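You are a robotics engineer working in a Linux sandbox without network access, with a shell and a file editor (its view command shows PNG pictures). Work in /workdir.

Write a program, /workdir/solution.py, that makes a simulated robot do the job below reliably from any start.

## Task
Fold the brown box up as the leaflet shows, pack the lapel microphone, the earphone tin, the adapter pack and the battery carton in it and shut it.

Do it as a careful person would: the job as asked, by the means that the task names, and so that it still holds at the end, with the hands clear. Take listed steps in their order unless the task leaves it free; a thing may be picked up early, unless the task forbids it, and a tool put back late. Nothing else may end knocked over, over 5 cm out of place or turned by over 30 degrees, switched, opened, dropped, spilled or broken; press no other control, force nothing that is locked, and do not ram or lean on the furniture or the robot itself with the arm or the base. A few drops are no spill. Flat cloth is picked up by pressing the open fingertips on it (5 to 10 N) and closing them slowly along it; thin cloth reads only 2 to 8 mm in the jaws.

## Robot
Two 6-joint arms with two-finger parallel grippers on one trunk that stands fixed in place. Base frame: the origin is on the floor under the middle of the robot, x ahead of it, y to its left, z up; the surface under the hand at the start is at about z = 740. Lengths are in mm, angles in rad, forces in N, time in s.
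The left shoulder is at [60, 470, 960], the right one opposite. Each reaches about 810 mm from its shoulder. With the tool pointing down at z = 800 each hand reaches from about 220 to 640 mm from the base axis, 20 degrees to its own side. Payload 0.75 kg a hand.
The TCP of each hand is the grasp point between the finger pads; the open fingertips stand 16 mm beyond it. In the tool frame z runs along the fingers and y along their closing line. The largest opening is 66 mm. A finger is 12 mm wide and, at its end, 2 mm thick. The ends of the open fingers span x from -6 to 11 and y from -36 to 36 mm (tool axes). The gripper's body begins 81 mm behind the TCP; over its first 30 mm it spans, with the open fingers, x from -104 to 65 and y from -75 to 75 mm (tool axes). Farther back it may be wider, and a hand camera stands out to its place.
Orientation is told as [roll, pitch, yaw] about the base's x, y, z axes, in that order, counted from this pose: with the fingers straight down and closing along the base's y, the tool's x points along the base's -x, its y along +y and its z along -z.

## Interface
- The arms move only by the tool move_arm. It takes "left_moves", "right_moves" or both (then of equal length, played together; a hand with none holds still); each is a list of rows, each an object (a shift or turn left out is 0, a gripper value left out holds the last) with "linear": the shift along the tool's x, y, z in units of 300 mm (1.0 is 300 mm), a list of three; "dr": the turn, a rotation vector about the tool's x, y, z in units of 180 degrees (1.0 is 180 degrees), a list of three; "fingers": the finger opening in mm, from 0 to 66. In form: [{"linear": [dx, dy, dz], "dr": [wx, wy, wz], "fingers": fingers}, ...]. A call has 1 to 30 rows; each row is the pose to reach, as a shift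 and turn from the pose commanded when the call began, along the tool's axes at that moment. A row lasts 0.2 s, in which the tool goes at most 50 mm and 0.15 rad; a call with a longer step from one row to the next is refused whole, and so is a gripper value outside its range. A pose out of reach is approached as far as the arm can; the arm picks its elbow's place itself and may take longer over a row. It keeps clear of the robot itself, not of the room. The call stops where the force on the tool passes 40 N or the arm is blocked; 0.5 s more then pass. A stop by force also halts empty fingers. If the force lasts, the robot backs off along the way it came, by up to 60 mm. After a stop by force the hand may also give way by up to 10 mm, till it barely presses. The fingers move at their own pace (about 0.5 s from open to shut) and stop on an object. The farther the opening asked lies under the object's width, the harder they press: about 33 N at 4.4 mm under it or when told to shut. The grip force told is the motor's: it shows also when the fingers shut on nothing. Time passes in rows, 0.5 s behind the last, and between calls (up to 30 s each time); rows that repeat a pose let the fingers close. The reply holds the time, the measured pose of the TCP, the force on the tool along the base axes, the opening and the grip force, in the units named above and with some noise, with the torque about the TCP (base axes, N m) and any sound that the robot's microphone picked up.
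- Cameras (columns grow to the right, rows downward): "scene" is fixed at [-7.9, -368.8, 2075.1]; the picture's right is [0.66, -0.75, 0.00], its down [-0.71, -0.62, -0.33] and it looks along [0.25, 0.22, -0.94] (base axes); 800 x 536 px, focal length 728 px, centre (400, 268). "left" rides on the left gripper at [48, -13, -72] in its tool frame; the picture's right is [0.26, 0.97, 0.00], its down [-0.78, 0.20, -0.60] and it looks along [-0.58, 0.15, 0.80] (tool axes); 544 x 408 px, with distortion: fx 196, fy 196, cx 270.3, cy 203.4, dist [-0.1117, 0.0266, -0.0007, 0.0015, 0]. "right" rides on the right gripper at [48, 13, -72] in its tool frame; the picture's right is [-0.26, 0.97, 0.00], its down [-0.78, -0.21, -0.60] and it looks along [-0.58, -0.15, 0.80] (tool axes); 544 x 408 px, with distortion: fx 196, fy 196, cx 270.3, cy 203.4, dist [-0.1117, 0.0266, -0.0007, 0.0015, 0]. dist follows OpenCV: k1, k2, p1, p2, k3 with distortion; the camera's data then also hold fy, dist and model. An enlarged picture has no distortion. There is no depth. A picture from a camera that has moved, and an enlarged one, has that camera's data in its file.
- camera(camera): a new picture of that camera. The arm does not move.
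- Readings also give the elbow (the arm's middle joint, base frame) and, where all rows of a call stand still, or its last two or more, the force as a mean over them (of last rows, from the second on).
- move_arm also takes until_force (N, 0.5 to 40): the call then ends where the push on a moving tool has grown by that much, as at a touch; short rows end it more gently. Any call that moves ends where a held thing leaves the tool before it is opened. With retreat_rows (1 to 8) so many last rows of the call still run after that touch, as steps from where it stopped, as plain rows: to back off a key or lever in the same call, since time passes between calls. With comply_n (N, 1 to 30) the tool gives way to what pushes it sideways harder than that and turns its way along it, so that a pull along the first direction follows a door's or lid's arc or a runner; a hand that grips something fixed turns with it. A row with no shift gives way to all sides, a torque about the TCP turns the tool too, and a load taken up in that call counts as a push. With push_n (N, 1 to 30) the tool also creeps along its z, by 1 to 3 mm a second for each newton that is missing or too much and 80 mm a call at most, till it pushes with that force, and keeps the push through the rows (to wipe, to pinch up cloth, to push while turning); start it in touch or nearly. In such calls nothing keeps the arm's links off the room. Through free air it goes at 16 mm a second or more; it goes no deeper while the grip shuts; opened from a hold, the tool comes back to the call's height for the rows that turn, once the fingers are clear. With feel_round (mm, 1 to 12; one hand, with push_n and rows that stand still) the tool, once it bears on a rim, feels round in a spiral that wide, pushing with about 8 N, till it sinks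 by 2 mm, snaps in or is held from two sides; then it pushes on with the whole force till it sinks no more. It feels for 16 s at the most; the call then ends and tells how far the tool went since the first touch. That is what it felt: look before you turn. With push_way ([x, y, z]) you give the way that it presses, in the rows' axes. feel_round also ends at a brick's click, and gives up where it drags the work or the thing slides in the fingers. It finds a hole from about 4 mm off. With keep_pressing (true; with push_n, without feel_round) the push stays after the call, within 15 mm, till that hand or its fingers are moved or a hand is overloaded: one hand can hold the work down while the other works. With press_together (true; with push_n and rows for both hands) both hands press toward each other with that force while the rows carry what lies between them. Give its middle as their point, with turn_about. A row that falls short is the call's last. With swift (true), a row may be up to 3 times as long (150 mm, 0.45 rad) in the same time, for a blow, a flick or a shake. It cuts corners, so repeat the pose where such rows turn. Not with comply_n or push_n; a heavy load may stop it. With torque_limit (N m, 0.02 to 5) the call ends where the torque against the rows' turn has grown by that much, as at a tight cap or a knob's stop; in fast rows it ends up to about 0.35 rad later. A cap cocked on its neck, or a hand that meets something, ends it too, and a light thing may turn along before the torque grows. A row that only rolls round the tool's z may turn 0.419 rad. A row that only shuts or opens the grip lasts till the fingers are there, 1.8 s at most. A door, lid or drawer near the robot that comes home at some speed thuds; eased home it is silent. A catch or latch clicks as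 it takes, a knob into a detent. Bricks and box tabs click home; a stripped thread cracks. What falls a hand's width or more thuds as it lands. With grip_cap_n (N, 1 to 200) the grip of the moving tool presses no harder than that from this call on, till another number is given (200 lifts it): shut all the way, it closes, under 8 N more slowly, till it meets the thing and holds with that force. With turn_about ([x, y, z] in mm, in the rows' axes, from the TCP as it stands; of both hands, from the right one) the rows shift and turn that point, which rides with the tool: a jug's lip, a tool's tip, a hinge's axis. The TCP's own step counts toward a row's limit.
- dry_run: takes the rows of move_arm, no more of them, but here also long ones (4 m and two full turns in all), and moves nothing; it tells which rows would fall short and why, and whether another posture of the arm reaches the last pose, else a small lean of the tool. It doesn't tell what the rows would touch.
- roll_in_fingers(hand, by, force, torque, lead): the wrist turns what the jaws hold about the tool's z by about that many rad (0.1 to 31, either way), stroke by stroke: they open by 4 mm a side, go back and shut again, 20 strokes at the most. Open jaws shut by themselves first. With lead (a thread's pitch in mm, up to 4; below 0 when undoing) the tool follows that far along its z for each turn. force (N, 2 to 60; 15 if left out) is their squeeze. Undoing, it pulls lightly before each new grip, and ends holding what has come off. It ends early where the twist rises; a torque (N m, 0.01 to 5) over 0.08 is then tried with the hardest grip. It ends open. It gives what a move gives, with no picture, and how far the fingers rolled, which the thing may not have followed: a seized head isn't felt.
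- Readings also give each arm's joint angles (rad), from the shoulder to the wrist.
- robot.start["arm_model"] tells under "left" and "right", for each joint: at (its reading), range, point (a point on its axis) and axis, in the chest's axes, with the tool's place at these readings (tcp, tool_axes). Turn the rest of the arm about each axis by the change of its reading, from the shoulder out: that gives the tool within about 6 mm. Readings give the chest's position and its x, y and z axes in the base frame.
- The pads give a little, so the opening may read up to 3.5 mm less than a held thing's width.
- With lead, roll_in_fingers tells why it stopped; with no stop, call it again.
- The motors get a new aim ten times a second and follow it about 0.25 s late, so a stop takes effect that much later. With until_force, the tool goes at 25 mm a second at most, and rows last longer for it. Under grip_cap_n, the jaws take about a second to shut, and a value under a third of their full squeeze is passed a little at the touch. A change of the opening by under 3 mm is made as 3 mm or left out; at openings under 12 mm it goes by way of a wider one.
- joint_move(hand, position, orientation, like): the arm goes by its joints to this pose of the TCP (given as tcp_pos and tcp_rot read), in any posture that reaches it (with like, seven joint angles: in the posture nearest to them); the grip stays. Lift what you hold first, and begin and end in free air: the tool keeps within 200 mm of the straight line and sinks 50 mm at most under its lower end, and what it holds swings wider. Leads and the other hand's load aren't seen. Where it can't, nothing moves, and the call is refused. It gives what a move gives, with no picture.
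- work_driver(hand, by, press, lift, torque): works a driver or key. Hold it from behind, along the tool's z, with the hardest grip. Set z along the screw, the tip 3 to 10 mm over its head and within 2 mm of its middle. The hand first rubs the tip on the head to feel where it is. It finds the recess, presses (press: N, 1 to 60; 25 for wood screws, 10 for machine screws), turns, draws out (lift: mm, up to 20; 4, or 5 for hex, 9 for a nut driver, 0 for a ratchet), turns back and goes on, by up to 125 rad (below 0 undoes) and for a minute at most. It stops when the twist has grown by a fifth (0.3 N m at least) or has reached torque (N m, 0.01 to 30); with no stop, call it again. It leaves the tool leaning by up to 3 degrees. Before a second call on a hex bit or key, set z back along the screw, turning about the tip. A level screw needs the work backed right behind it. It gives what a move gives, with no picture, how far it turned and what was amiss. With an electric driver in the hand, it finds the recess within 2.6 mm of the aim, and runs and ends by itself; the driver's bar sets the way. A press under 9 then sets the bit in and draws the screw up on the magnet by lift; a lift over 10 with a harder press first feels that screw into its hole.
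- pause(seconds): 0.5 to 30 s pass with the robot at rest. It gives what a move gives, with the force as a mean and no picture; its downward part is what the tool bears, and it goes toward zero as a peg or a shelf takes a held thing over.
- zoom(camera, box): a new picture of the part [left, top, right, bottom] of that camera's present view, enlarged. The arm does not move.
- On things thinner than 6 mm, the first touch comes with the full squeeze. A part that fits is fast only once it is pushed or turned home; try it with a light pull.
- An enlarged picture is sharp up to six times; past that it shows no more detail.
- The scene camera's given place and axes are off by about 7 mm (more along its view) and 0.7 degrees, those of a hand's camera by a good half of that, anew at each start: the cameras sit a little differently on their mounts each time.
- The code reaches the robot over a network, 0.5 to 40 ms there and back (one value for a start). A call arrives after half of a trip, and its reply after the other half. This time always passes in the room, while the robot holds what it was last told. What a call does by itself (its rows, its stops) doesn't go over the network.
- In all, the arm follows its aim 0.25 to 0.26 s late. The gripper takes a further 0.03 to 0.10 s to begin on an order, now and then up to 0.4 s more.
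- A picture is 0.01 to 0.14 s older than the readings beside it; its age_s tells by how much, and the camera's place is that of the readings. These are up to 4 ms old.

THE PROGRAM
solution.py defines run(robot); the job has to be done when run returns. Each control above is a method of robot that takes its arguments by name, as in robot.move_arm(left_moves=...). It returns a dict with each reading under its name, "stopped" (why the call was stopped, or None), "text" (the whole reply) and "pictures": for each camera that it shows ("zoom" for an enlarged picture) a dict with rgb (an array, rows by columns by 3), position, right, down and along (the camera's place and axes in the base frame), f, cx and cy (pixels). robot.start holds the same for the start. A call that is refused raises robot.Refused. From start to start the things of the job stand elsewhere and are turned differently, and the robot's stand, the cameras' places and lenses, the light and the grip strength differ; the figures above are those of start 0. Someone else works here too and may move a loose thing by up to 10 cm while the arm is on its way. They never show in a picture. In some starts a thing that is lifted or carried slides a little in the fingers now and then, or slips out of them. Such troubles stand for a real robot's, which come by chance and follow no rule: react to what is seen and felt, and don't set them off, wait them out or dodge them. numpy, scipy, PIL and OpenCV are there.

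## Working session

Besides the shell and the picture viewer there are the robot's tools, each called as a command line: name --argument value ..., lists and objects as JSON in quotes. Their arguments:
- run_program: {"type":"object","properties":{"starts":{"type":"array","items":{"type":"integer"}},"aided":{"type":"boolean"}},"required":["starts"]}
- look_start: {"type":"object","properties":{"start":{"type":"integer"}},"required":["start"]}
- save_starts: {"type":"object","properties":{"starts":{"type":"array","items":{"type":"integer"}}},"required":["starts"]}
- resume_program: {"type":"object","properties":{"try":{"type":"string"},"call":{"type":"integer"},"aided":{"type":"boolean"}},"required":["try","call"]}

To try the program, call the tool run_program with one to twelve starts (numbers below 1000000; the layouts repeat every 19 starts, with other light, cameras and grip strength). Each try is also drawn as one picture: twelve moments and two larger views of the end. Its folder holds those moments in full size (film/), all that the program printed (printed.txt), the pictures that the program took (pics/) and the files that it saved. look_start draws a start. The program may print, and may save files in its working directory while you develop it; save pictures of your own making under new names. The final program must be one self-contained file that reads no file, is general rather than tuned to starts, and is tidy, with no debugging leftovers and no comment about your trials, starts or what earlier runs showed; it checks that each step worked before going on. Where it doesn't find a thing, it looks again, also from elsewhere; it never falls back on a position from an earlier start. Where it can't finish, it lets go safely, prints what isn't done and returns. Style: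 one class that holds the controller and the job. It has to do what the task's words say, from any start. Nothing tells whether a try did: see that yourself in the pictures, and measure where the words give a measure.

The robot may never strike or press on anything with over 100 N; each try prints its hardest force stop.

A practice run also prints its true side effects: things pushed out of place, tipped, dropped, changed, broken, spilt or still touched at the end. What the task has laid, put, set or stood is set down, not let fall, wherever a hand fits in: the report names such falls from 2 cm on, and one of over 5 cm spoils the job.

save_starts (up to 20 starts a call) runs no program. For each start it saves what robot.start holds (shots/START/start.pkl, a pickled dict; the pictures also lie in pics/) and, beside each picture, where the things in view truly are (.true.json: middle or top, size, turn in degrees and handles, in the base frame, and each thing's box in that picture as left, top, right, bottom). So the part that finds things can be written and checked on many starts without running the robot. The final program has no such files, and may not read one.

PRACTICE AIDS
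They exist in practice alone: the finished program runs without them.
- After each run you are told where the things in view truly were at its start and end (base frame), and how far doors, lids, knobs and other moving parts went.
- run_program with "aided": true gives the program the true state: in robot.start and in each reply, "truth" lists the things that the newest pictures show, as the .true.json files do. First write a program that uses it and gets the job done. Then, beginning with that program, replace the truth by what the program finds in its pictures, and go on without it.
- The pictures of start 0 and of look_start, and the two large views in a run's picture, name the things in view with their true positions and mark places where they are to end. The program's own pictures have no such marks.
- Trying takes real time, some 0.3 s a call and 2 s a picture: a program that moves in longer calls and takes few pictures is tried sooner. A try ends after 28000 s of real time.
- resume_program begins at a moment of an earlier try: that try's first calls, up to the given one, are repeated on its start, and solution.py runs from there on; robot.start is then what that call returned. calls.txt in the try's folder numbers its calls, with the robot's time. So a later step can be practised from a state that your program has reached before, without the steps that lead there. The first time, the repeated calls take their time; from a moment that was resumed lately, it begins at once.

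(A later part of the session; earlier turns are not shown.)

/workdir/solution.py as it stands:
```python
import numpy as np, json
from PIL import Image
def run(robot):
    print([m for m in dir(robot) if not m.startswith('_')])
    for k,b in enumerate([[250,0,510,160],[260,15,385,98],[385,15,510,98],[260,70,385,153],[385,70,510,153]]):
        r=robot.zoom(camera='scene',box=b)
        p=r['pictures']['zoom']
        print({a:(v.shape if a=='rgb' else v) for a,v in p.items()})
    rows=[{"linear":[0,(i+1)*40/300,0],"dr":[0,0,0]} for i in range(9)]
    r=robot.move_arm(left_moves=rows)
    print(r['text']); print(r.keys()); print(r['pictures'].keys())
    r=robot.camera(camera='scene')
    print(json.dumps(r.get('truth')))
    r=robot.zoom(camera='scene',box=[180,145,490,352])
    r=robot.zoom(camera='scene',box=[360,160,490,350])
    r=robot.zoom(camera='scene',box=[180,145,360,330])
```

```bash
cd /workdir; ls runs/002_start3 runs/002_start3/*/; cut -c1-600 runs/002_start3/printed.txt; cat runs/002_start3/calls.txt | cut -c1-200; python3 -c "
from PIL import Image
import glob
for f in sorted(glob.glob('runs/002_start3/pics/*.png')): print(f, Image.open(f).size)"
```

```text
runs/002_start3:
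calls.txt
film
film.png
pics
printed.txt
solution.py

runs/002_start3/film/:
00_0s.png
01_0s.png
02_0s.png
03_3s.png
04_3s.png
05_3s.png
06_3s.png
07_3s.png
08_3s.png
09_3s.png
10_3s.png
11_3s.png

runs/002_start3/pics/:
000_left.json
000_left.png
000_right.json
000_right.png
000_scene.json
000_scene.png
001_zoom.json
001_zoom.png
002_zoom.json
002_zoom.png
003_zoom.json
003_zoom.png
004_zoom.json
004_zoom.png
005_zoom.json
005_zoom.png
007_scene.json
007_scene.png
008_zoom.json
008_zoom.png
009_zoom.json
009_zoom.png
010_zoom.json
010_zoom.png
['Refused', 'start']
{'position': array([ 129.8,  -17.6, 2131.3]), 'right': array([ 0.0598, -0.9982,  0.    ]), 'down': array([-0.9695, -0.058 , -0.238 ]), 'along': array([ 0.2376,  0.0142, -0.9713]), 'f': 2265.6, 'cx': 461.5, 'cy': 824.6, 'age_s': 0.133, 'rgb': (536, 800, 3)}
{'position': array([ 129.8,  -17.6, 2131.3]), 'right': array([ 0.0598, -0.9982,  0.    ]), 'down': array([-0.9695, -0.058 , -0.238 ]), 'along': array([ 0.2376,  0.0142, -0.9713]), 'f': 4712.5, 'cx': 896.0, 'cy': 1621.6, 'age_s': 0.127, 'rgb': (536, 800, 3)}
{'position': array([ 129.8,  -17.6, 2131.3]), 'right': array([ 0.0598, -0.9982,  0.    ]), 'down': array([-0.9695, -0.058 , -0.238 ]), 'along': array([ 0.2376,  0.0142, -0.9713]), 'f': 4712.5, 'cx': 96.0, 'cy': 1621.6, 'age_s': 0.133, 'rgb': (536, 800, 3)}
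{'position': array([ 129.8,  -17.6, 2131.3]), 'right': array([ 0.0598, -0.9982,  0.    ]), 'down': array([-0.9695, -0.058 , -0.238 ]), 'along': array([ 0.2376,  0.0142, -0.9713]), 'f': 4712.5, 'cx': 896.0, 'cy': 1269.6, 'age_s': 0.126, 'rgb': (536, 800, 3)}
{'position': array([ 129.8,  -17.6, 2131.3]), 'right': array([ 0.0598, -0.9982,  0.    ]), 'down': array([-0.9695, -0.058 , -0.238 ]), 'along': array([ 0.2376,  0.0142, -0.9713]), 'f': 4712.5, 'cx': 96.0, 'cy': 1269.6, 'age_s': 0.133, 'rgb': (536, 800, 3)}
t: 2.6
left_tcp_pos: [348.6, 421.7, 1038.7]
left_tcp_rot: [0.002, 0.025, -0.003]
left_wrist_force: [7.3, -0.3, 3.0]
left_moment: [0.04, 0.15, -0.01]
left_gripper_width: 66.0
left_grip_force: 0.2
left_joint angles: [0.164, -0.201, 0.0, 1.862, 0.002, 1.504, 0.161]
left_elbow: [59.0, 469.9, 1265.9]
right_tcp_pos: [377.5, -352.1, 1018.7]
right_tcp_rot: [-0.003, 0.014, 0.002]
right_wrist_force: [3.0, 1.2, 2.4]
right_moment: [-0.15, 0.11, 0.03]
right_gripper_width: 66.0
right_grip_force: 0.0
right_joint angles: [0.354, -0.049, 0.0, 1.766, 0.002, 1.438, 0.351]
right_elbow: [102.0, -454.0, 1263.0]
left joints allow a turn about the tool's z of: [3.142, -2.793]
chest position: [-0.1, -0.0, 959.9]
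chest axes: [[1.0, 0.0, 0.0], [0.0, 1.0, 0.0], [0.0, 0.0, 1.0]]
dict_keys(['stopped', 'text', 't', 'left_tcp_pos', 'left_tcp_rot', 'left_wrist_force', 'left_moment', 'left_gripper_width', 'left_grip_force', 'left_joint angles', 'left_elbow', 'right_tcp_pos', 'right_tcp_rot', 'right_wrist_force', 'right_moment', 'right_gripper_width', 'right_grip_force', 'right_joint angles', 'right_elbow', "left joints allow a turn about the tool's z of", 'chest position', 'chest axes', 'truth', 'pictures'])
dict_keys([])
[{"name": "brown box", "centre": [486.0, 36.0, 741.0], "size": [193.0, 183.0, 3.0], "yaw": -11.0, "tilt": 0, "foot_top_z": [740.0, 743.0]}, {"name": "lapel microphone", "centre": [630.0, -289.0, 754.0], "size": [82.0, 46.0, 21.0], "yaw": -85.0, "tilt": 0, "foot_top_z": [744.0, 765.0]}, {"name": "brown box inside", "top": [487.0, 38.0, 743.0], "size": [166.0, 146.0], "yaw": -11.0}, {"name": "earphone tin", "centre": [549.0, -292.0, 754.0], "size": [49.0, 49.0, 20.0], "yaw": -88.0, "tilt": 0, "foot_top_z": [744.0, 764.0]}, {"name": "adapter pack", "centre": [474.0, -295.0, 754.0], "size": [74.0,
1 0.1 s zoom
2 0.1 s zoom
3 0.1 s zoom
4 0.2 s zoom
5 0.2 s zoom
6 2.6 s move_arm
7 2.6 s camera
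8 2.7 s zoom
9 2.8 s zoom
10 2.8 s zoom
runs/002_start3/pics/000_left.png (544, 408)
runs/002_start3/pics/000_right.png (544, 408)
runs/002_start3/pics/000_scene.png (800, 536)
runs/002_start3/pics/001_zoom.png (800, 536)
runs/002_start3/pics/002_zoom.png (800, 536)
runs/002_start3/pics/003_zoom.png (800, 536)
runs/002_start3/pics/004_zoom.png (800, 536)
runs/002_start3/pics/005_zoom.png (800, 536)
runs/002_start3/pics/007_scene.png (800, 536)
runs/002_start3/pics/008_zoom.png (800, 536)
runs/002_start3/pics/009_zoom.png (800, 536)
runs/002_start3/pics/010_zoom.png (800, 536)
```

```bash
cd /workdir; python3 -c "
from PIL import Image
p='runs/002_start3/pics/'
W=Image.new('RGB',(1600,536*2))
for j,k in enumerate([2,3,4,5]): W.paste(Image.open(p+f'00{k}_zoom.png'),((j%2)*800,(j//2)*536))
W.save('tmp/a.png')
W=Image.new('RGB',(1600,536*2))
for j,k in enumerate(['007_scene','008_zoom','010_zoom','009_zoom']): W.paste(Image.open(p+f'{k}.png'),((j%2)*800,(j//2)*536))
W.save('tmp/b.png')
"
```

```text
(no output)
```

View /workdir/tmp/a.png

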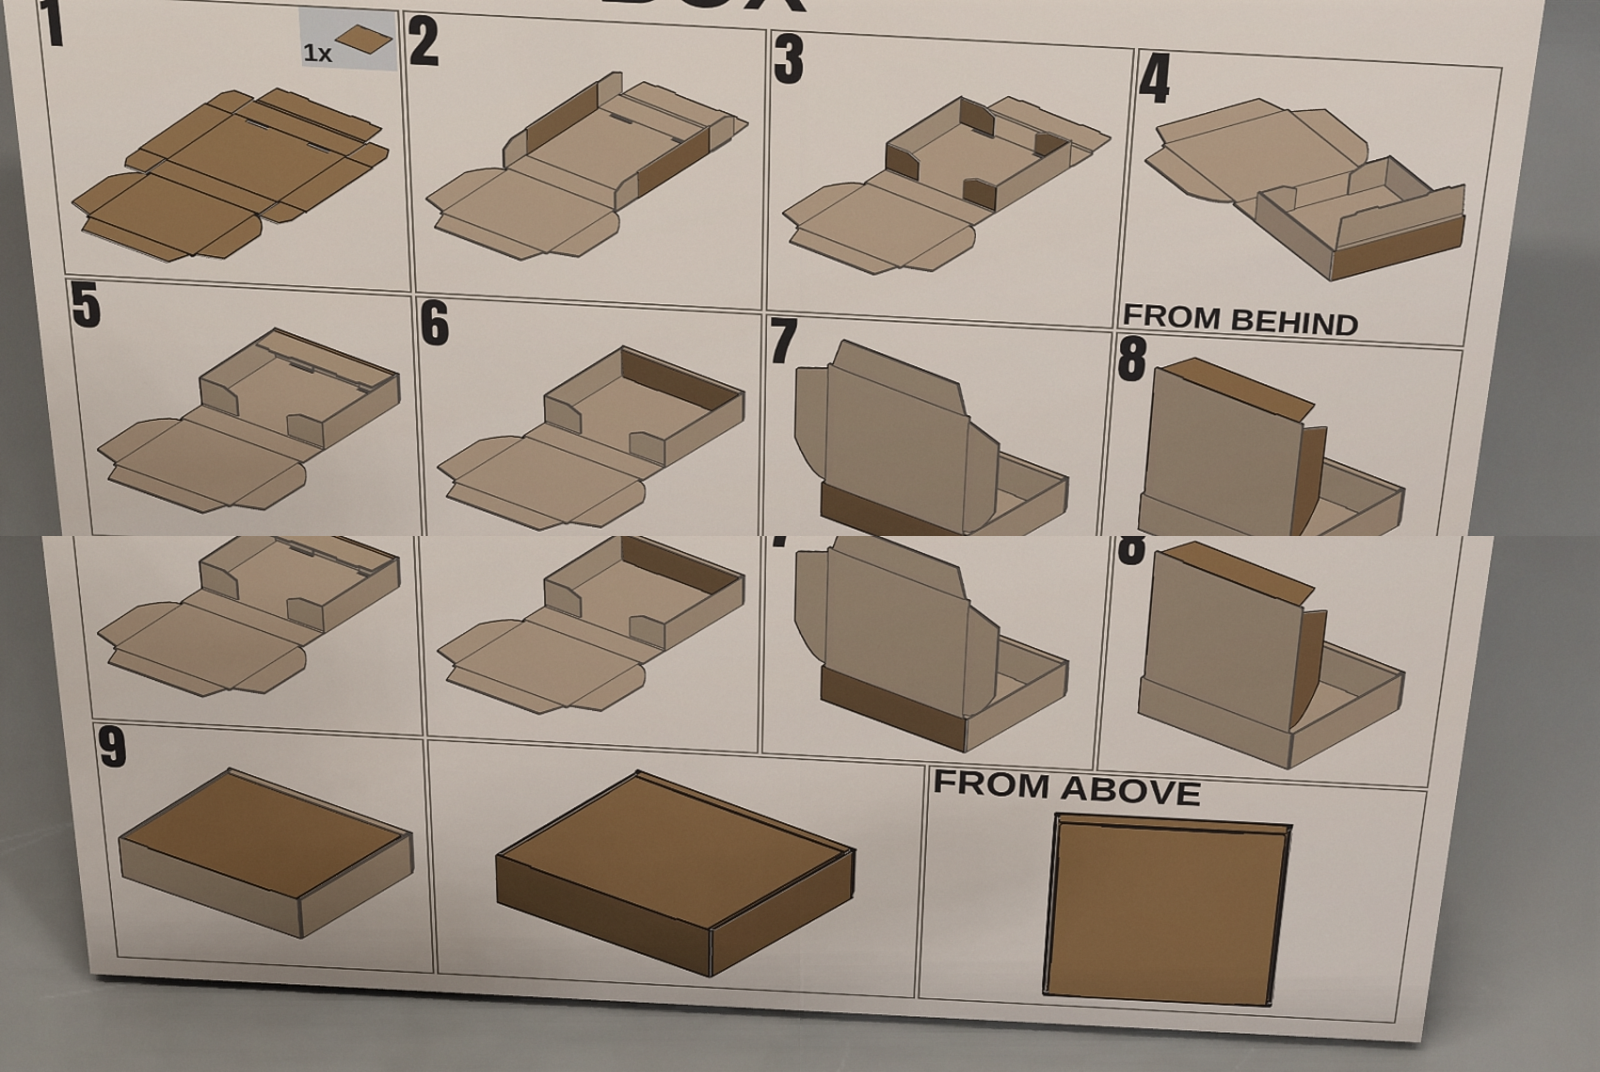

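View /workdir/tmp/b.png

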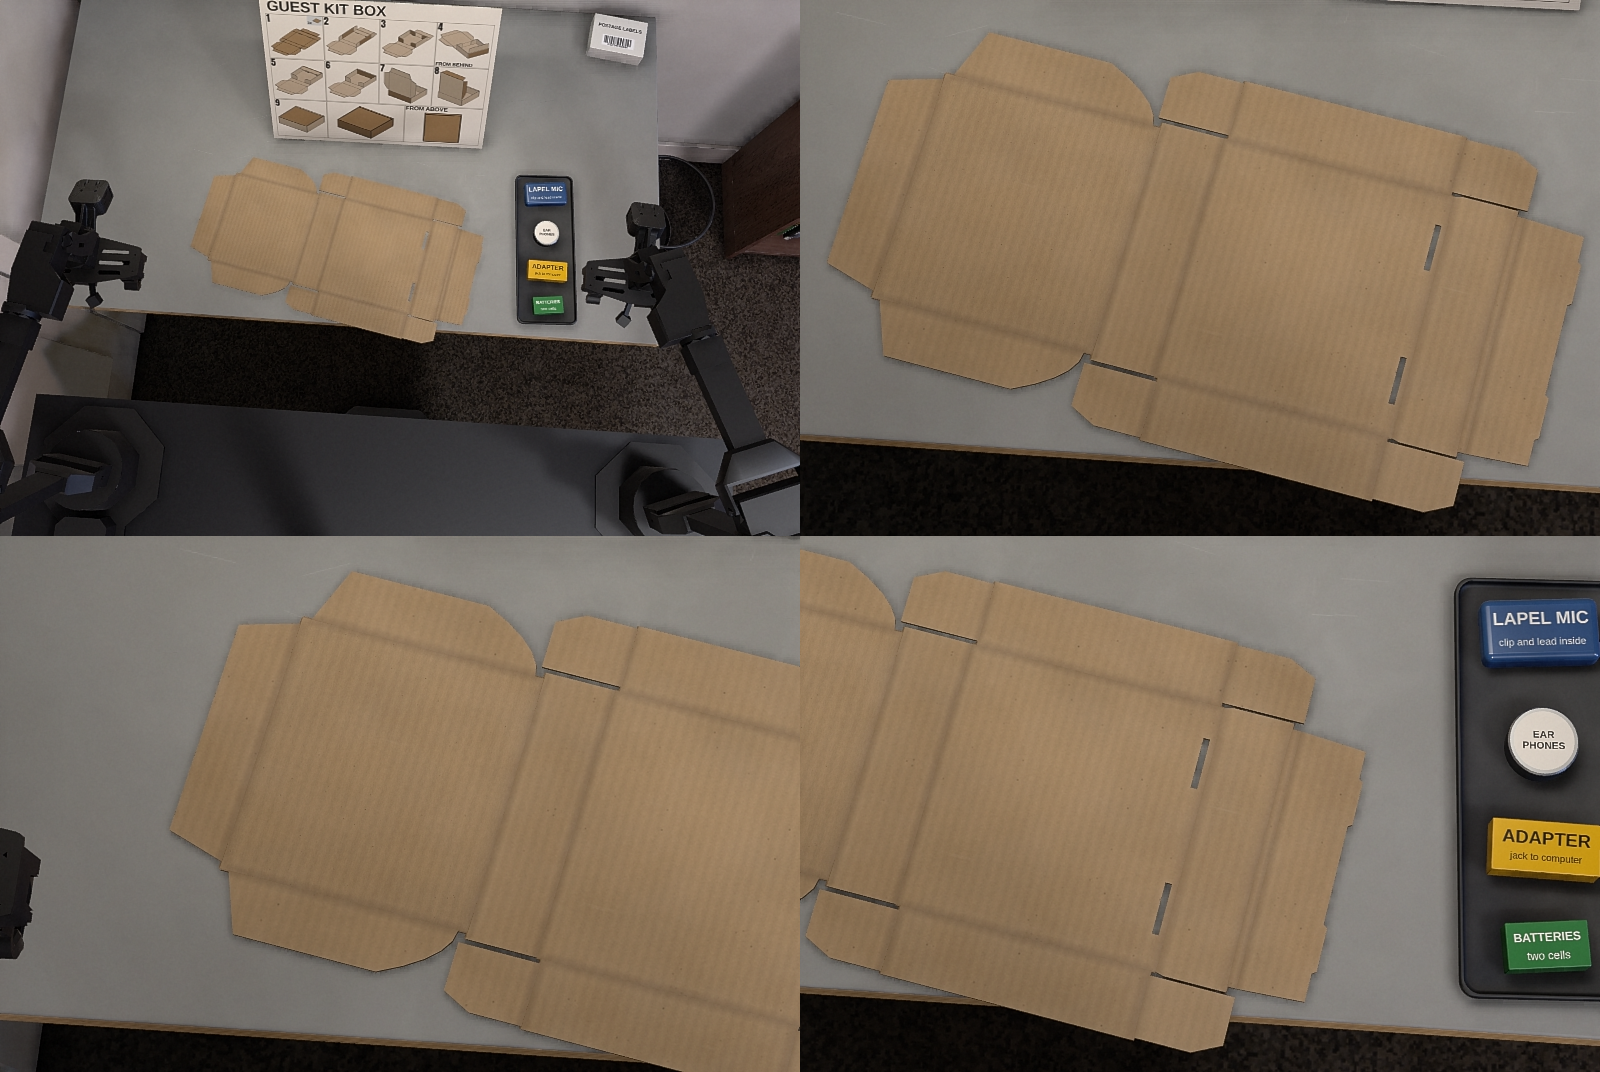

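```bash
cd /workdir; cat > rect.py <<'EOF'
import numpy as np, json, cv2
from PIL import Image
def load(p):
    d=json.load(open(p+'.json')); d={k:(np.array(v) if isinstance(v,list) else v) for k,v in d.items()}
    d['rgb']=np.array(Image.open(p+'.png').convert('RGB')); return d
def proj(c,P):
    D=P-c['position']; z=D@c['along']
    return np.stack([c['cx']+c['f']*(D@c['right'])/z, c['cy']+c['f']*(D@c['down'])/z],-1)
if __name__=='__main__':
    p='runs/002_start3/pics/'
    a=np.radians(-11); U=np.array([np.cos(a),np.sin(a),0]); V=np.array([-np.sin(a),np.cos(a),0]); O=np.array([486,36,743.])
    s=2.6
    vv,uu=np.meshgrid(380-np.arange(int(600*s))/s, 170-np.arange(int(340*s))/s)
    P=O+uu[...,None]*U+vv[...,None]*V
    c=load(p+'008_zoom'); px=proj(c,P).astype(np.float32)-0.5
    im=cv2.remap(c['rgb'],px[...,0],px[...,1],cv2.INTER_CUBIC)
    for v in range(-200,381,20):
        x=int((380-v)*s); cv2.line(im,(x,0),(x,8),(255,255,0)); cv2.putText(im,str(v),(x-12,20),0,0.35,(255,255,0))
    for u in range(-160,171,20):
        y=int((170-u)*s); cv2.line(im,(0,y),(8,y),(255,255,0)); cv2.putText(im,str(u),(10,y+4),0,0.35,(255,255,0))
    Image.fromarray(im).save('tmp/a.png')
EOF
python3 rect.py
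python3 - <<'EOF'
import json, numpy as np, collections
acc=collections.defaultdict(list)
for i in range(19):
    T={}
    for c in ['scene','left','right']:
        for t in json.load(open(f'/workdir/shots/{i}/pics/000_{c}.true.json'))['things']: T[t['name']]=t
    b=T['brown box']; a=np.radians(b['yaw']); O=np.array(b['centre'])
    R=np.array([[np.cos(a),np.sin(a),0],[-np.sin(a),np.cos(a),0],[0,0,1]])
    for n,t in T.items():
        if 'pivot' in t:
            acc[n].append(np.r_[R@(np.array(t['pivot'])-O),R@(np.array(t['centre'])-O),R@(np.array(t.get('handles',[O])[0])-O)])
for n,v in acc.items(): print(n,len(v),np.round(np.mean(v,0),1))
EOF
python3 -c "import mujoco" ; pip list 2>/dev/null | head -40; which gcc g++ cc
```

```text
brown box left side 19 [-9.650e+01  0.000e+00  0.000e+00 -1.213e+02  1.000e-01  0.000e+00
  0.000e+00  0.000e+00  0.000e+00]
brown box left back ear 19 [-121.8   88.4    0.  -121.   115.9    0.  -111.1  136.8    0. ]
brown box back wall 19 [-1.000e-01  9.160e+01  0.000e+00 -0.000e+00  1.163e+02  0.000e+00
  0.000e+00  0.000e+00  0.000e+00]
brown box left front ear 19 [-122.1  -88.2    0.  -121.2 -117.4    0.  -111.4 -140.1    0. ]
brown box front wall 19 [  -0.2  -91.7    0.    -0.2 -116.2    0.     0.     0.     0. ]
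brown box left lid wing 14 [ -92.   227.4    0.  -111.3  230.5    0.  -125.2  241.6    0. ]
brown box wall top 19 [  -0.2 -140.6    0.    -0.2 -144.2    0.     0.     0.     0. ]
brown box lid 6 [  0.4 140.3   0.    0.6 227.3   0.    0.    0.    0. ]
brown box inner wall 19 [-1.000e-01 -1.474e+02  0.000e+00 -3.000e-01 -1.715e+02  0.000e+00
 -2.000e-01 -1.877e+02  0.000e+00]
brown box right front ear 6 [ 121.5  -88.1    0.   120.8 -117.6    0.   116.5 -140.2    0. ]
brown box right side 12 [ 9.65e+01 -2.00e-01  0.00e+00  1.21e+02 -1.00e-01  0.00e+00  0.00e+00
  0.00e+00  0.00e+00]
brown box right back ear 2 [121.8  87.8   0.  121.4 115.8   0.  117.3 136.5   0. ]which: no gcc in (/usr/local/sbin:/usr/local/bin:/usr/sbin:/usr/bin:/sbin:/bin)
which: no g++ in (/usr/local/sbin:/usr/local/bin:/usr/sbin:/usr/bin:/sbin:/bin)
which: no cc in (/usr/local/sbin:/usr/local/bin:/usr/sbin:/usr/bin:/sbin:/bin)
```

View /workdir/tmp/a.png

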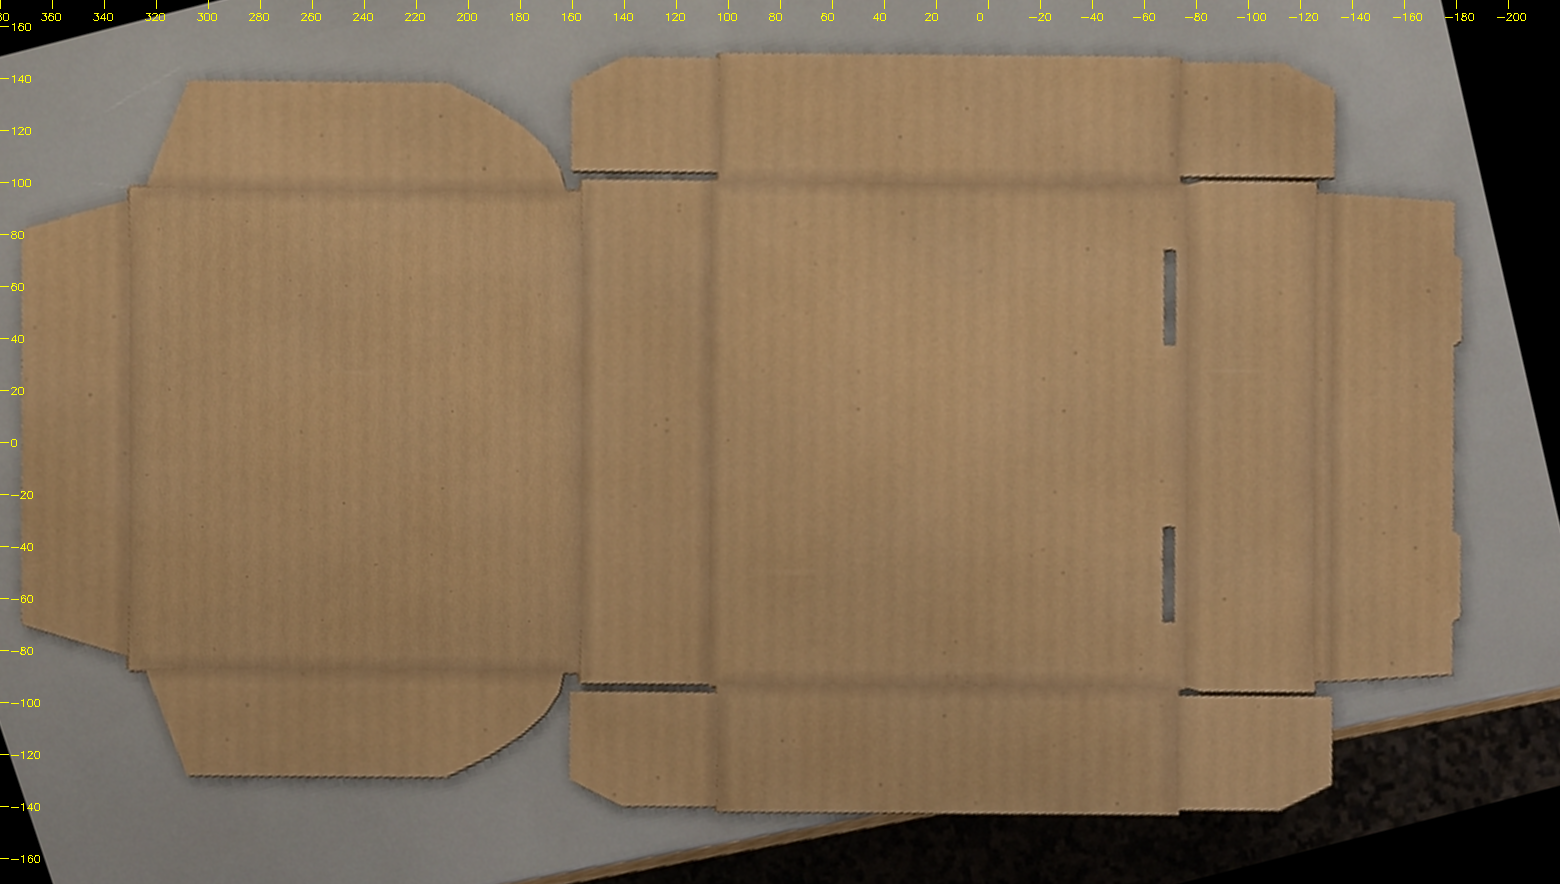

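```bash
cd /workdir; cat > lib0.py <<'EOF'
import numpy as np, json, pickle, time, cv2
from scipy.spatial.transform import Rotation as Rot
from PIL import Image
np.set_printoptions(precision=3, suppress=True, linewidth=200)
SIDE={'left':-1.0,'right':1.0}
DOWN=np.diag([-1.,1.,-1.])
def rx(a): c,s=np.cos(a),np.sin(a); return np.array([[1,0,0],[0,c,-s],[0,s,c]])
def ry(a): c,s=np.cos(a),np.sin(a); return np.array([[c,0,s],[0,1,0],[-s,0,c]])
def rz(a): c,s=np.cos(a),np.sin(a); return np.array([[c,-s,0],[s,c,0],[0,0,1]])
def pose(R,p):
    T=np.eye(4); T[:3,:3]=R; T[:3,3]=p; return T
def inv(T): return pose(T[:3,:3].T,-T[:3,:3].T@T[:3,3])
def unit(v): v=np.array(v,float); return v/np.linalg.norm(v)
def rotvec(R): return Rot.from_matrix(R).as_rotvec()
def rotmat(w): return Rot.from_rotvec(w).as_matrix()
def axes(z,y):
    z=unit(z); y=unit(np.array(y,float)-z*np.dot(y,z)); return np.column_stack([np.cross(y,z),y,z])
def read_pose(r,h):
    a=r[h+'_tcp_rot']; return pose(rz(a[2])@ry(a[1])@rx(a[0])@DOWN, r[h+'_tcp_pos'])
def read_q(r,h): return np.delete(np.array(r[h+'_joint angles']),2)
LO=np.array([-3.054,-1.815,0.035,-3.054,-1.833,-3.054]); HI=np.array([3.054,1.222,3.107,3.054,2.199,3.054])
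def chain(h,q):
    s=SIDE[h]; S=np.array([60,-470*s,960.]); R1=rz(s*q[0]); R2=R1@ry(q[1]); E=S+R2@[60,0,300.]
    R3=R2@ry(q[2]); W=E+R3@[0,0,300.]; R4=R3@rz(s*q[3]); R5=R4@ry(q[4]); R6=R5@rz(s*q[5])
    P=np.array([S,S,E,W,W,W]); A=np.array([[0,0,s],R1[:,1],R1[:,1],s*R3[:,2],R4[:,1],s*R5[:,2]])
    return pose(R6,W+199.7*R6[:,2]),P,A
def fk(h,q): return chain(h,q)[0]
def ik(h,T,flip=False):
    s=SIDE[h]; S=np.array([60,-470*s,960.]); W=T[:3,3]-199.7*T[:3,2]-S
    q1=np.arctan2(W[1],W[0]); r=np.hypot(W[0],W[1]); d=np.hypot(r,W[2]); L1=np.hypot(60,300); L2=300
    c=(d*d-L1*L1-L2*L2)/(2*L1*L2)
    if c>1: return None
    b=np.arccos(c); a=np.arctan2(r,W[2])-np.arctan2(L2*np.sin(b),L1+L2*np.cos(b)); o=np.arctan2(60,300)
    q2=a-o; q3=b+o
    M=(rz(q1)@ry(q2+q3)).T@T[:3,:3]
    q5=np.arccos(np.clip(M[2,2],-1,1)); q4=np.arctan2(M[1,2],M[0,2]); q6=np.arctan2(M[2,1],-M[2,0])
    if flip:
        q5=-q5; q4=(q4+2*np.pi)%(2*np.pi)-np.pi; q6=(q6+2*np.pi)%(2*np.pi)-np.pi
    return np.array([s*q1,q2,q3,s*q4,q5,s*q6])
def interp(A,B,f):
    return pose(A[:3,:3]@rotmat(f*rotvec(A[:3,:3].T@B[:3,:3])),A[:3,3]+f*(B[:3,3]-A[:3,3]))
def dist(A,B): return np.linalg.norm(A[:3,3]-B[:3,3]),np.linalg.norm(rotvec(A[:3,:3].T@B[:3,:3]))
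class Base:
    def __init__(s,robot):
        s.robot=robot; s.r=robot.start; s.cmd={h:read_pose(s.r,h) for h in SIDE}; s.log=[]
    def go(s,left=None,right=None,fingers=None,step=45,turn=0.14,hold=0,**kw):
        T={h:t for h,t in (('left',left),('right',right)) if t is not None}
        n=max(int(np.ceil(max(dist(s.cmd[h],t)[0]/step,dist(s.cmd[h],t)[1]/turn,1e-6))) for h,t in T.items())
        path={h:[interp(s.cmd[h],t,(i+1)/n) for i in range(n)]+[t]*hold for h,t in T.items()}
        return s.play(path,fingers,**kw)
    def play(s,path,fingers=None,**kw):
        n=len(next(iter(path.values())))
        for k in range(0,n,30):
            a={}
            for h,P in path.items():
                rows=[]
                for T in P[k:k+30]:
                    D=inv(s.cmd[h])@T
                    row={'linear':(D[:3,3]/300).tolist(),'dr':(rotvec(D[:3,:3])/np.pi).tolist()}
                    f=fingers.get(h) if isinstance(fingers,dict) else fingers
                    if f is not None: row['fingers']=f
                    rows.append(row)
                a[h+'_moves']=rows
            s.r=s.robot.move_arm(**a,**kw)
            for h,P in path.items(): s.cmd[h]=P[k:k+30][-1]
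            if s.r['stopped']: print('STOP',s.r['stopped']); break
        return s.r
    def show(s,h,tag=''):
        T=read_pose(s.r,h); C=s.cmd[h]
        print(tag,h,'t',s.r['t'],'cmd',C[:3,3].round(1),'err',(T[:3,3]-C[:3,3]).round(1),np.degrees(rotvec(T[:3,:3]@C[:3,:3].T)).round(1),'F',s.r[h+'_wrist_force'],'w',s.r[h+'_gripper_width'])
    def zoom_at(s,P,w):
        c=s.robot.start['pictures']['scene']; D=np.array(P)-c['position']; z=D@c['along']
        x=c['cx']+c['f']*(D@c['right'])/z; y=c['cy']+c['f']*(D@c['down'])/z; w=w*c['f']/z/2; hh=w*536/800
        x=np.clip(x,w,800-w); y=np.clip(y,hh,536-hh)
        return s.robot.zoom(camera='scene',box=[float(x-w),float(y-hh),float(x+w),float(y+hh)])['pictures']['zoom']
EOF
cat > e1.py <<'EOF'
def run(robot):
    b=Base(robot); h='left'
    c=robot.start['pictures']['scene']
    print(fk(h,read_q(b.r,h))-read_pose(b.r,h), ik(h,read_pose(b.r,h)))
    P=np.array([400,80,1150.]); view=unit(P-c['position']); z=unit(np.cross(view,[1,0,0])); z=-z if z[1]>0 else z
    z0=z; 
    for k,(y,f) in enumerate([(np.cross(view,z),66),(np.cross(view,z),0),(view,0),(-np.cross(view,z),66)]):
        if k==0 and y[0]<0: sg=-1
        elif k==0: sg=1
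        T=pose(axes(z,sg*y),P+z*60)
        print(ik(h,T))
        b.go(left=T,fingers=f,hold=3); b.show(h)
        p=b.zoom_at(P,330)
        pickle.dump((p,read_pose(b.r,h)),open(f'hand{k}.pkl','wb'))
        robot.camera(camera='left')
    print(b.r['text'])
EOF
cat lib0.py e1.py > solution.py
```

```text
(no output)
```

run_program --starts '[3]'

```text
start 3: the program ran to its end; ended at 10 s after 12 calls; force stops 0; side effects: none; picture: runs/003_start3/film.png
truly, at the start (base frame, mm): brown box middle [486.0, 36.0, 741.0], turned -11.0 degrees; lapel microphone middle [630.0, -289.0, 754.0], turned -85.0 degrees; brown box inside top [487.0, 38.0, 743.0], turned -11.0 degrees; earphone tin middle [549.0, -292.0, 754.0], turned -88.0 degrees; adapter pack middle [474.0, -295.0, 754.0], turned -91.0 degrees; battery carton middle [407.0, -298.0, 753.0], turned -84.0 degrees; brown box left side middle [368.0, 59.0, 741.0], turned to 0.0 degrees (shut 90.0, open 0.0); goods tray middle [522.0, -293.0, 745.0], turned -88.0 degrees; brown box left back ear middle [390.0, 173.0, 741.0], turned to 0.0 degrees (shut 90.0, open 0.0); brown box left front ear middle [345.0, -56.0, 741.0], turned to -0.0 degrees (shut 90.0, open 0.0); brown box back wall middle [509.0, 150.0, 741.0], turned to -0.0 degrees (shut 90.0, open 0.0); brown box front wall middle [464.0, -78.0, 741.0], turned to -0.0 degrees (shut 90.0, open 0.0); brown box wall top middle [459.0, -106.0, 741.0], turned to -0.0 degrees (shut 90.0, open 0.0); brown box inner wall middle [454.0, -133.0, 741.0], turned to 0.0 degrees (shut 90.0, open 0.0); brown box left lid wing middle [421.0, 283.0, 741.0], turned to 0.0 degrees (shut 90.0, open 0.0); brown box right side middle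 [605.0, 13.0, 741.0], turned to 0.0 degrees (shut 90.0, open 0.0)
truly, at the end (base frame, mm): brown box middle [486.0, 36.0, 741.0], turned -11.0 degrees; lapel microphone middle [630.0, -289.0, 754.0], turned -85.0 degrees; brown box inside top [487.0, 38.0, 743.0], turned -11.0 degrees; earphone tin middle [549.0, -292.0, 754.0], turned -88.0 degrees; adapter pack middle [474.0, -295.0, 754.0], turned -91.0 degrees; battery carton middle [407.0, -298.0, 753.0], turned -84.0 degrees; goods tray middle [522.0, -293.0, 745.0], turned -88.0 degrees; brown box inner wall middle [454.0, -133.0, 741.0], turned to 0.0 degrees (shut 90.0, open 0.0); brown box wall top middle [459.0, -106.0, 741.0], turned to -0.0 degrees (shut 90.0, open 0.0); brown box front wall middle [464.0, -78.0, 741.0], turned to -0.0 degrees (shut 90.0, open 0.0); brown box left front ear middle [345.0, -56.0, 741.0], turned to -0.0 degrees (shut 90.0, open 0.0); brown box left side middle [368.0, 59.0, 741.0], turned to 0.0 degrees (shut 90.0, open 0.0); brown box right front ear middle [583.0, -103.0, 741.0], turned to -0.0 degrees (shut 90.0, open 0.0); brown box left back ear middle [390.0, 173.0, 741.0], turned to 0.0 degrees (shut 90.0, open 0.0); brown box back wall middle [509.0, 150.0, 741.0], turned to -0.0 degrees (shut 90.0, open 0.0)
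truly, parts that move: brown box left side turns from 90 (shut) to 0 (open) degrees: 0 at the start, 0 to 0 on the way, 0 at the end; brown box left back ear turns from 90 (shut) to 0 (open) degrees: 0 at the start, 0 to 0 on the way, 0 at the end; brown box left front ear turns from 90 (shut) to 0 (open) degrees: -0 at the start, -0 to -0 on the way, -0 at the end; brown box back wall turns from 90 (shut) to 0 (open) degrees: -0 at the start, -0 to -0 on the way, -0 at the end; brown box front wall turns from 90 (shut) to 0 (open) degrees: -0 at the start, -0 to -0 on the way, -0 at the end; brown box wall top turns from 90 (shut) to 0 (open) degrees: -0 at the start, -0 to -0 on the way, -0 at the end; brown box inner wall turns from 90 (shut) to 0 (open) degrees: 0 at the start, 0 to 0 on the way, 0 at the end; brown box left lid wing turns from 90 (shut) to 0 (open) degrees: 0 at the start, 0 to 0 on the way, 0 at the end
[[ 0.     0.    -0.001 -0.051]
 [ 0.    -0.     0.001 -0.123]
 [ 0.001  0.001  0.     0.238]
 [ 0.     0.     0.     0.   ]] [0.958 0.544 0.856 0.002 1.758 0.953]
[ 0.636  0.247  1.568  1.629  0.931 -2.069]
 left t 4.4 cmd [ 400.    20.3 1144.1] err [-1.7  2.8  2.3] [-0.2 -0.3  0.3] F [-3.6, 3.0, 1.0] w 66.0
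[ 0.636  0.247  1.568  1.629  0.931 -2.069]
 left t 6.2 cmd [ 400.    20.3 1144.1] err [-1.6  2.8  2.4] [-0.2 -0.3  0.1] F [-3.6, 2.5, 0.3] w 0.0
[0.636 0.247 1.568 1.629 0.931 2.644]
 left t 8.6 cmd [ 400.    20.3 1144.1] err [-0.7  1.7  4.2] [ 0.4 31.6  3.1] F [-3.3, 2.9, -0.4] w 0.0
[0.636 0.247 1.568 1.629 0.931 1.073]
 left t 9.9 cmd [ 400.    20.3 1144.1] err [-1.2  2.   1.9] [  0.8 120.6  13. ] F [-3.0, 3.2, -2.0] w 65.9
t: 9.9
left_tcp_pos: [398.8, 22.3, 1146.0]
left_tcp_rot: [1.449, -0.277, -3.112]
left_wrist_force: [-3.0, 3.2, -2.0]
left_moment: [-0.15, 0.07, -0.16]
left_gripper_width: 65.9
left_grip_force: 0.1
left_joint angles: [0.634, 0.239, 0.0, 1.559, 1.593, 0.932, -3.061]
left_elbow: [164.1, 394.0, 1236.7]
left hand out of reach, approached as far as the arm can: row 1 (row 1: joint 6 at its end (1 is at the shoulder); short by 3.0 mm and 0.122 rad)
right_tcp_pos: [377.3, -352.2, 1018.4]
right_tcp_rot: [-0.003, 0.014, 0.002]
right_wrist_force: [2.2, 1.3, 1.0]
right_moment: [-0.05, 0.1, -0.02]
right_gripper_width: 66.0
right_grip_force: 0.2
right_joint angles: [0.354, -0.049, 0.0, 1.768, 0.002, 1.436, 0.351]
right_elbow: [102.0, -454.0, 1263.0]
left joints allow a turn about the tool's z of: [0.0, -6.109]
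chest position: [-0.1, -0.0, 959.9]
chest axes: [[1.0, 0.0, 0.0], [0.0, 1.0, 0.0], [0.0, 0.0, 1.0]]
```

```bash
cd /workdir; d=$(ls -d runs/* | tail -1); ls $d $d/pics; cat $d/printed.txt | head -20
```

```text
runs/003_start3:
calls.txt
film
film.png
hand0.pkl
hand1.pkl
hand2.pkl
hand3.pkl
pics
printed.txt
solution.py

runs/003_start3/pics:
000_left.json
000_left.png
000_right.json
000_right.png
000_scene.json
000_scene.png
002_zoom.json
002_zoom.png
003_left.json
003_left.png
006_zoom.json
006_zoom.png
007_left.json
007_left.png
009_zoom.json
009_zoom.png
010_left.json
010_left.png
012_zoom.json
012_zoom.png
013_left.json
013_left.png
[[ 0.     0.    -0.001 -0.051]
 [ 0.    -0.     0.001 -0.123]
 [ 0.001  0.001  0.     0.238]
 [ 0.     0.     0.     0.   ]] [0.958 0.544 0.856 0.002 1.758 0.953]
[ 0.636  0.247  1.568  1.629  0.931 -2.069]
 left t 4.4 cmd [ 400.    20.3 1144.1] err [-1.7  2.8  2.3] [-0.2 -0.3  0.3] F [-3.6, 3.0, 1.0] w 66.0
[ 0.636  0.247  1.568  1.629  0.931 -2.069]
 left t 6.2 cmd [ 400.    20.3 1144.1] err [-1.6  2.8  2.4] [-0.2 -0.3  0.1] F [-3.6, 2.5, 0.3] w 0.0
[0.636 0.247 1.568 1.629 0.931 2.644]
 left t 8.6 cmd [ 400.    20.3 1144.1] err [-0.7  1.7  4.2] [ 0.4 31.6  3.1] F [-3.3, 2.9, -0.4] w 0.0
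[0.636 0.247 1.568 1.629 0.931 1.073]
 left t 9.9 cmd [ 400.    20.3 1144.1] err [-1.2  2.   1.9] [  0.8 120.6  13. ] F [-3.0, 3.2, -2.0] w 65.9
t: 9.9
left_tcp_pos: [398.8, 22.3, 1146.0]
left_tcp_rot: [1.449, -0.277, -3.112]
left_wrist_force: [-3.0, 3.2, -2.0]
left_moment: [-0.15, 0.07, -0.16]
left_gripper_width: 65.9
left_grip_force: 0.1
left_joint angles: [0.634, 0.239, 0.0, 1.559, 1.593, 0.932, -3.061]
```

```bash
cd /workdir; cat > sheet.py <<'EOF'
import sys
from PIL import Image, ImageDraw
# sheet.py out cols width files...
out,cols,w=sys.argv[1],int(sys.argv[2]),int(sys.argv[3]); fs=sys.argv[4:]
ims=[Image.open(f).convert('RGB') for f in fs]; ims=[i.resize((w,int(i.height*w/i.width)),Image.LANCZOS) for i in ims]
h=max(i.height for i in ims); W=Image.new('RGB',(cols*w,h*((len(ims)+cols-1)//cols)))
for j,(i,f) in enumerate(zip(ims,fs)):
    ImageDraw.Draw(i).text((3,3),f.split('/')[-1][:-4],fill=(255,255,0)); W.paste(i,((j%cols)*w,(j//cols)*h))
W.save(out)
EOF
p=runs/003_start3/pics; python3 sheet.py tmp/a.png 2 800 $p/002_zoom.png $p/006_zoom.png $p/009_zoom.png $p/007_left.png
```

```text
(no output)
```

View /workdir/tmp/a.png

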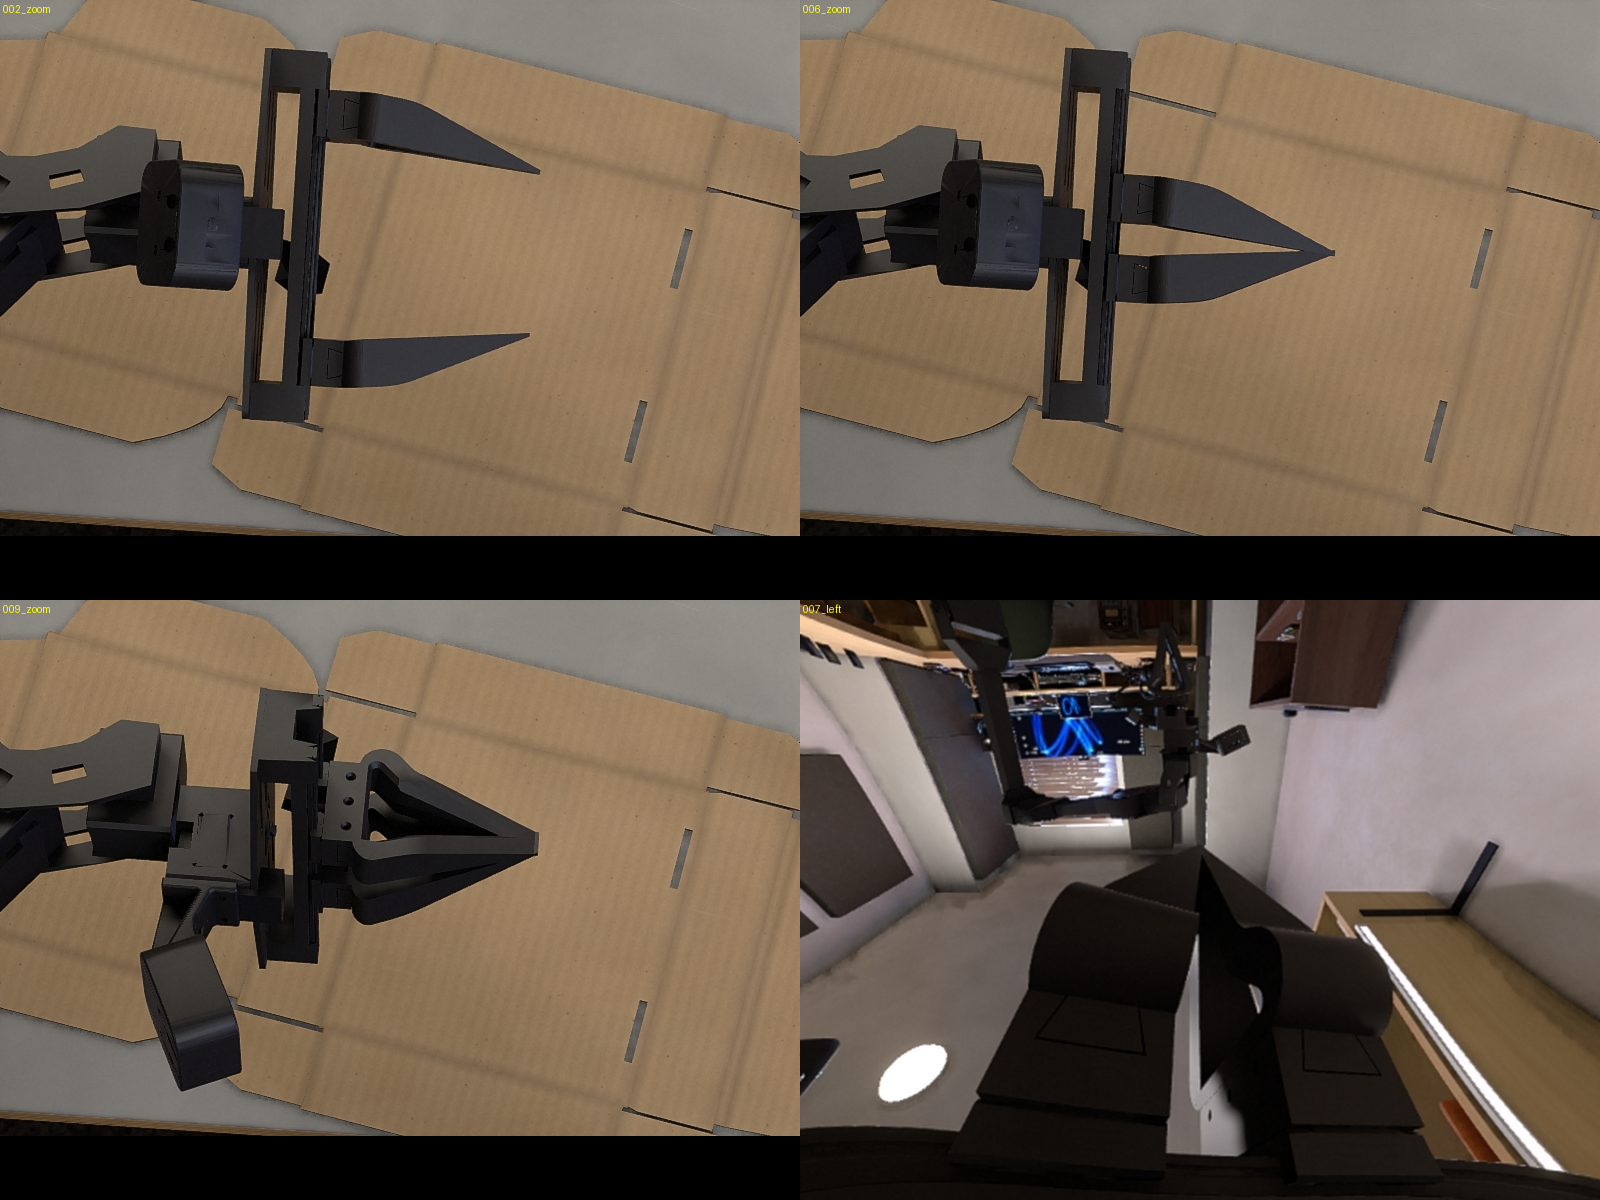

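```bash
cd /workdir; cat > e2.py <<'EOF'
def run(robot):
    b=Base(robot); rng=np.random.default_rng(1)
    box=[t for t in robot.start['truth'] if t['name']=='brown box'][0]; O=np.array(box['centre'])
    home={h:pose(rz(SIDE[h]*0.3)@DOWN,[330,-430*SIDE[h],1000]) for h in SIDE}
    b.go(left=home['left'],right=home['right'])
    data=[]
    data.append(('scene',robot.camera(camera='scene')))
    data.append(('zoom',b.zoom_at(O+[0,80,0],800)))
    for h in SIDE:
        s=SIDE[h]; S=np.array([60,-470*s,960.]); n=0
        while n<16:
            P=O+[rng.uniform(-190,10),rng.uniform(-60,260) if h=='left' else rng.uniform(-200,60),rng.uniform(70,200)]
            az=np.arctan2(*(P-S)[1::-1])
            R=rz(az)@ry(-rng.uniform(-0.2,0.6))@rx(rng.uniform(-0.5,0.5))@DOWN@rz(rng.uniform(-1.3,1.3))
            T=pose(R,P); q=ik(h,T)
            if q is None or (q<LO+0.2).any() or (q>HI-0.2).any() or q[4]<0.3: continue
            C=P+R@[48,13*s,-72]; A=R@[-0.35,0,0.93]; hit=C+A*(743-C[2])/A[2]
            if abs(hit[0]-O[0])>110 or not -120<hit[1]-O[1]<260: continue
            n+=1
            b.go(**{h:T},hold=1); b.show(h)
            r=robot.camera(camera=h); r['cmd']=T; data.append((h,r))
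        b.go(**{h:home[h]})
    pickle.dump(data,open('cal.pkl','wb'))
    h='left'; c=robot.start['pictures']['scene']
    P=np.array([400,80,1150.]); view=unit(P-c['position']); z=unit(np.cross(view,[1,0,0])); z=-z if z[1]>0 else z
    if abs(c['position'][1]+17.6)<1:
      for k,(y,f) in enumerate([(np.array([1.,0,0.27]),66),(-view,66)]):
        T=pose(axes(z,y),P+z*90); print(ik(h,T))
        b.go(left=T,fingers=f,hold=3); b.show(h)
        p=b.zoom_at(P,330)
        pickle.dump((p,read_pose(b.r,h)),open(f'hand{k}.pkl','wb'))
EOF
cat lib0.py e2.py > solution.py; sed -i 's/b.go(\*\*{h:T},hold=1); b.show(h)/b.go(**{h:T},hold=1)/' solution.py
```

```text
(no output)
```

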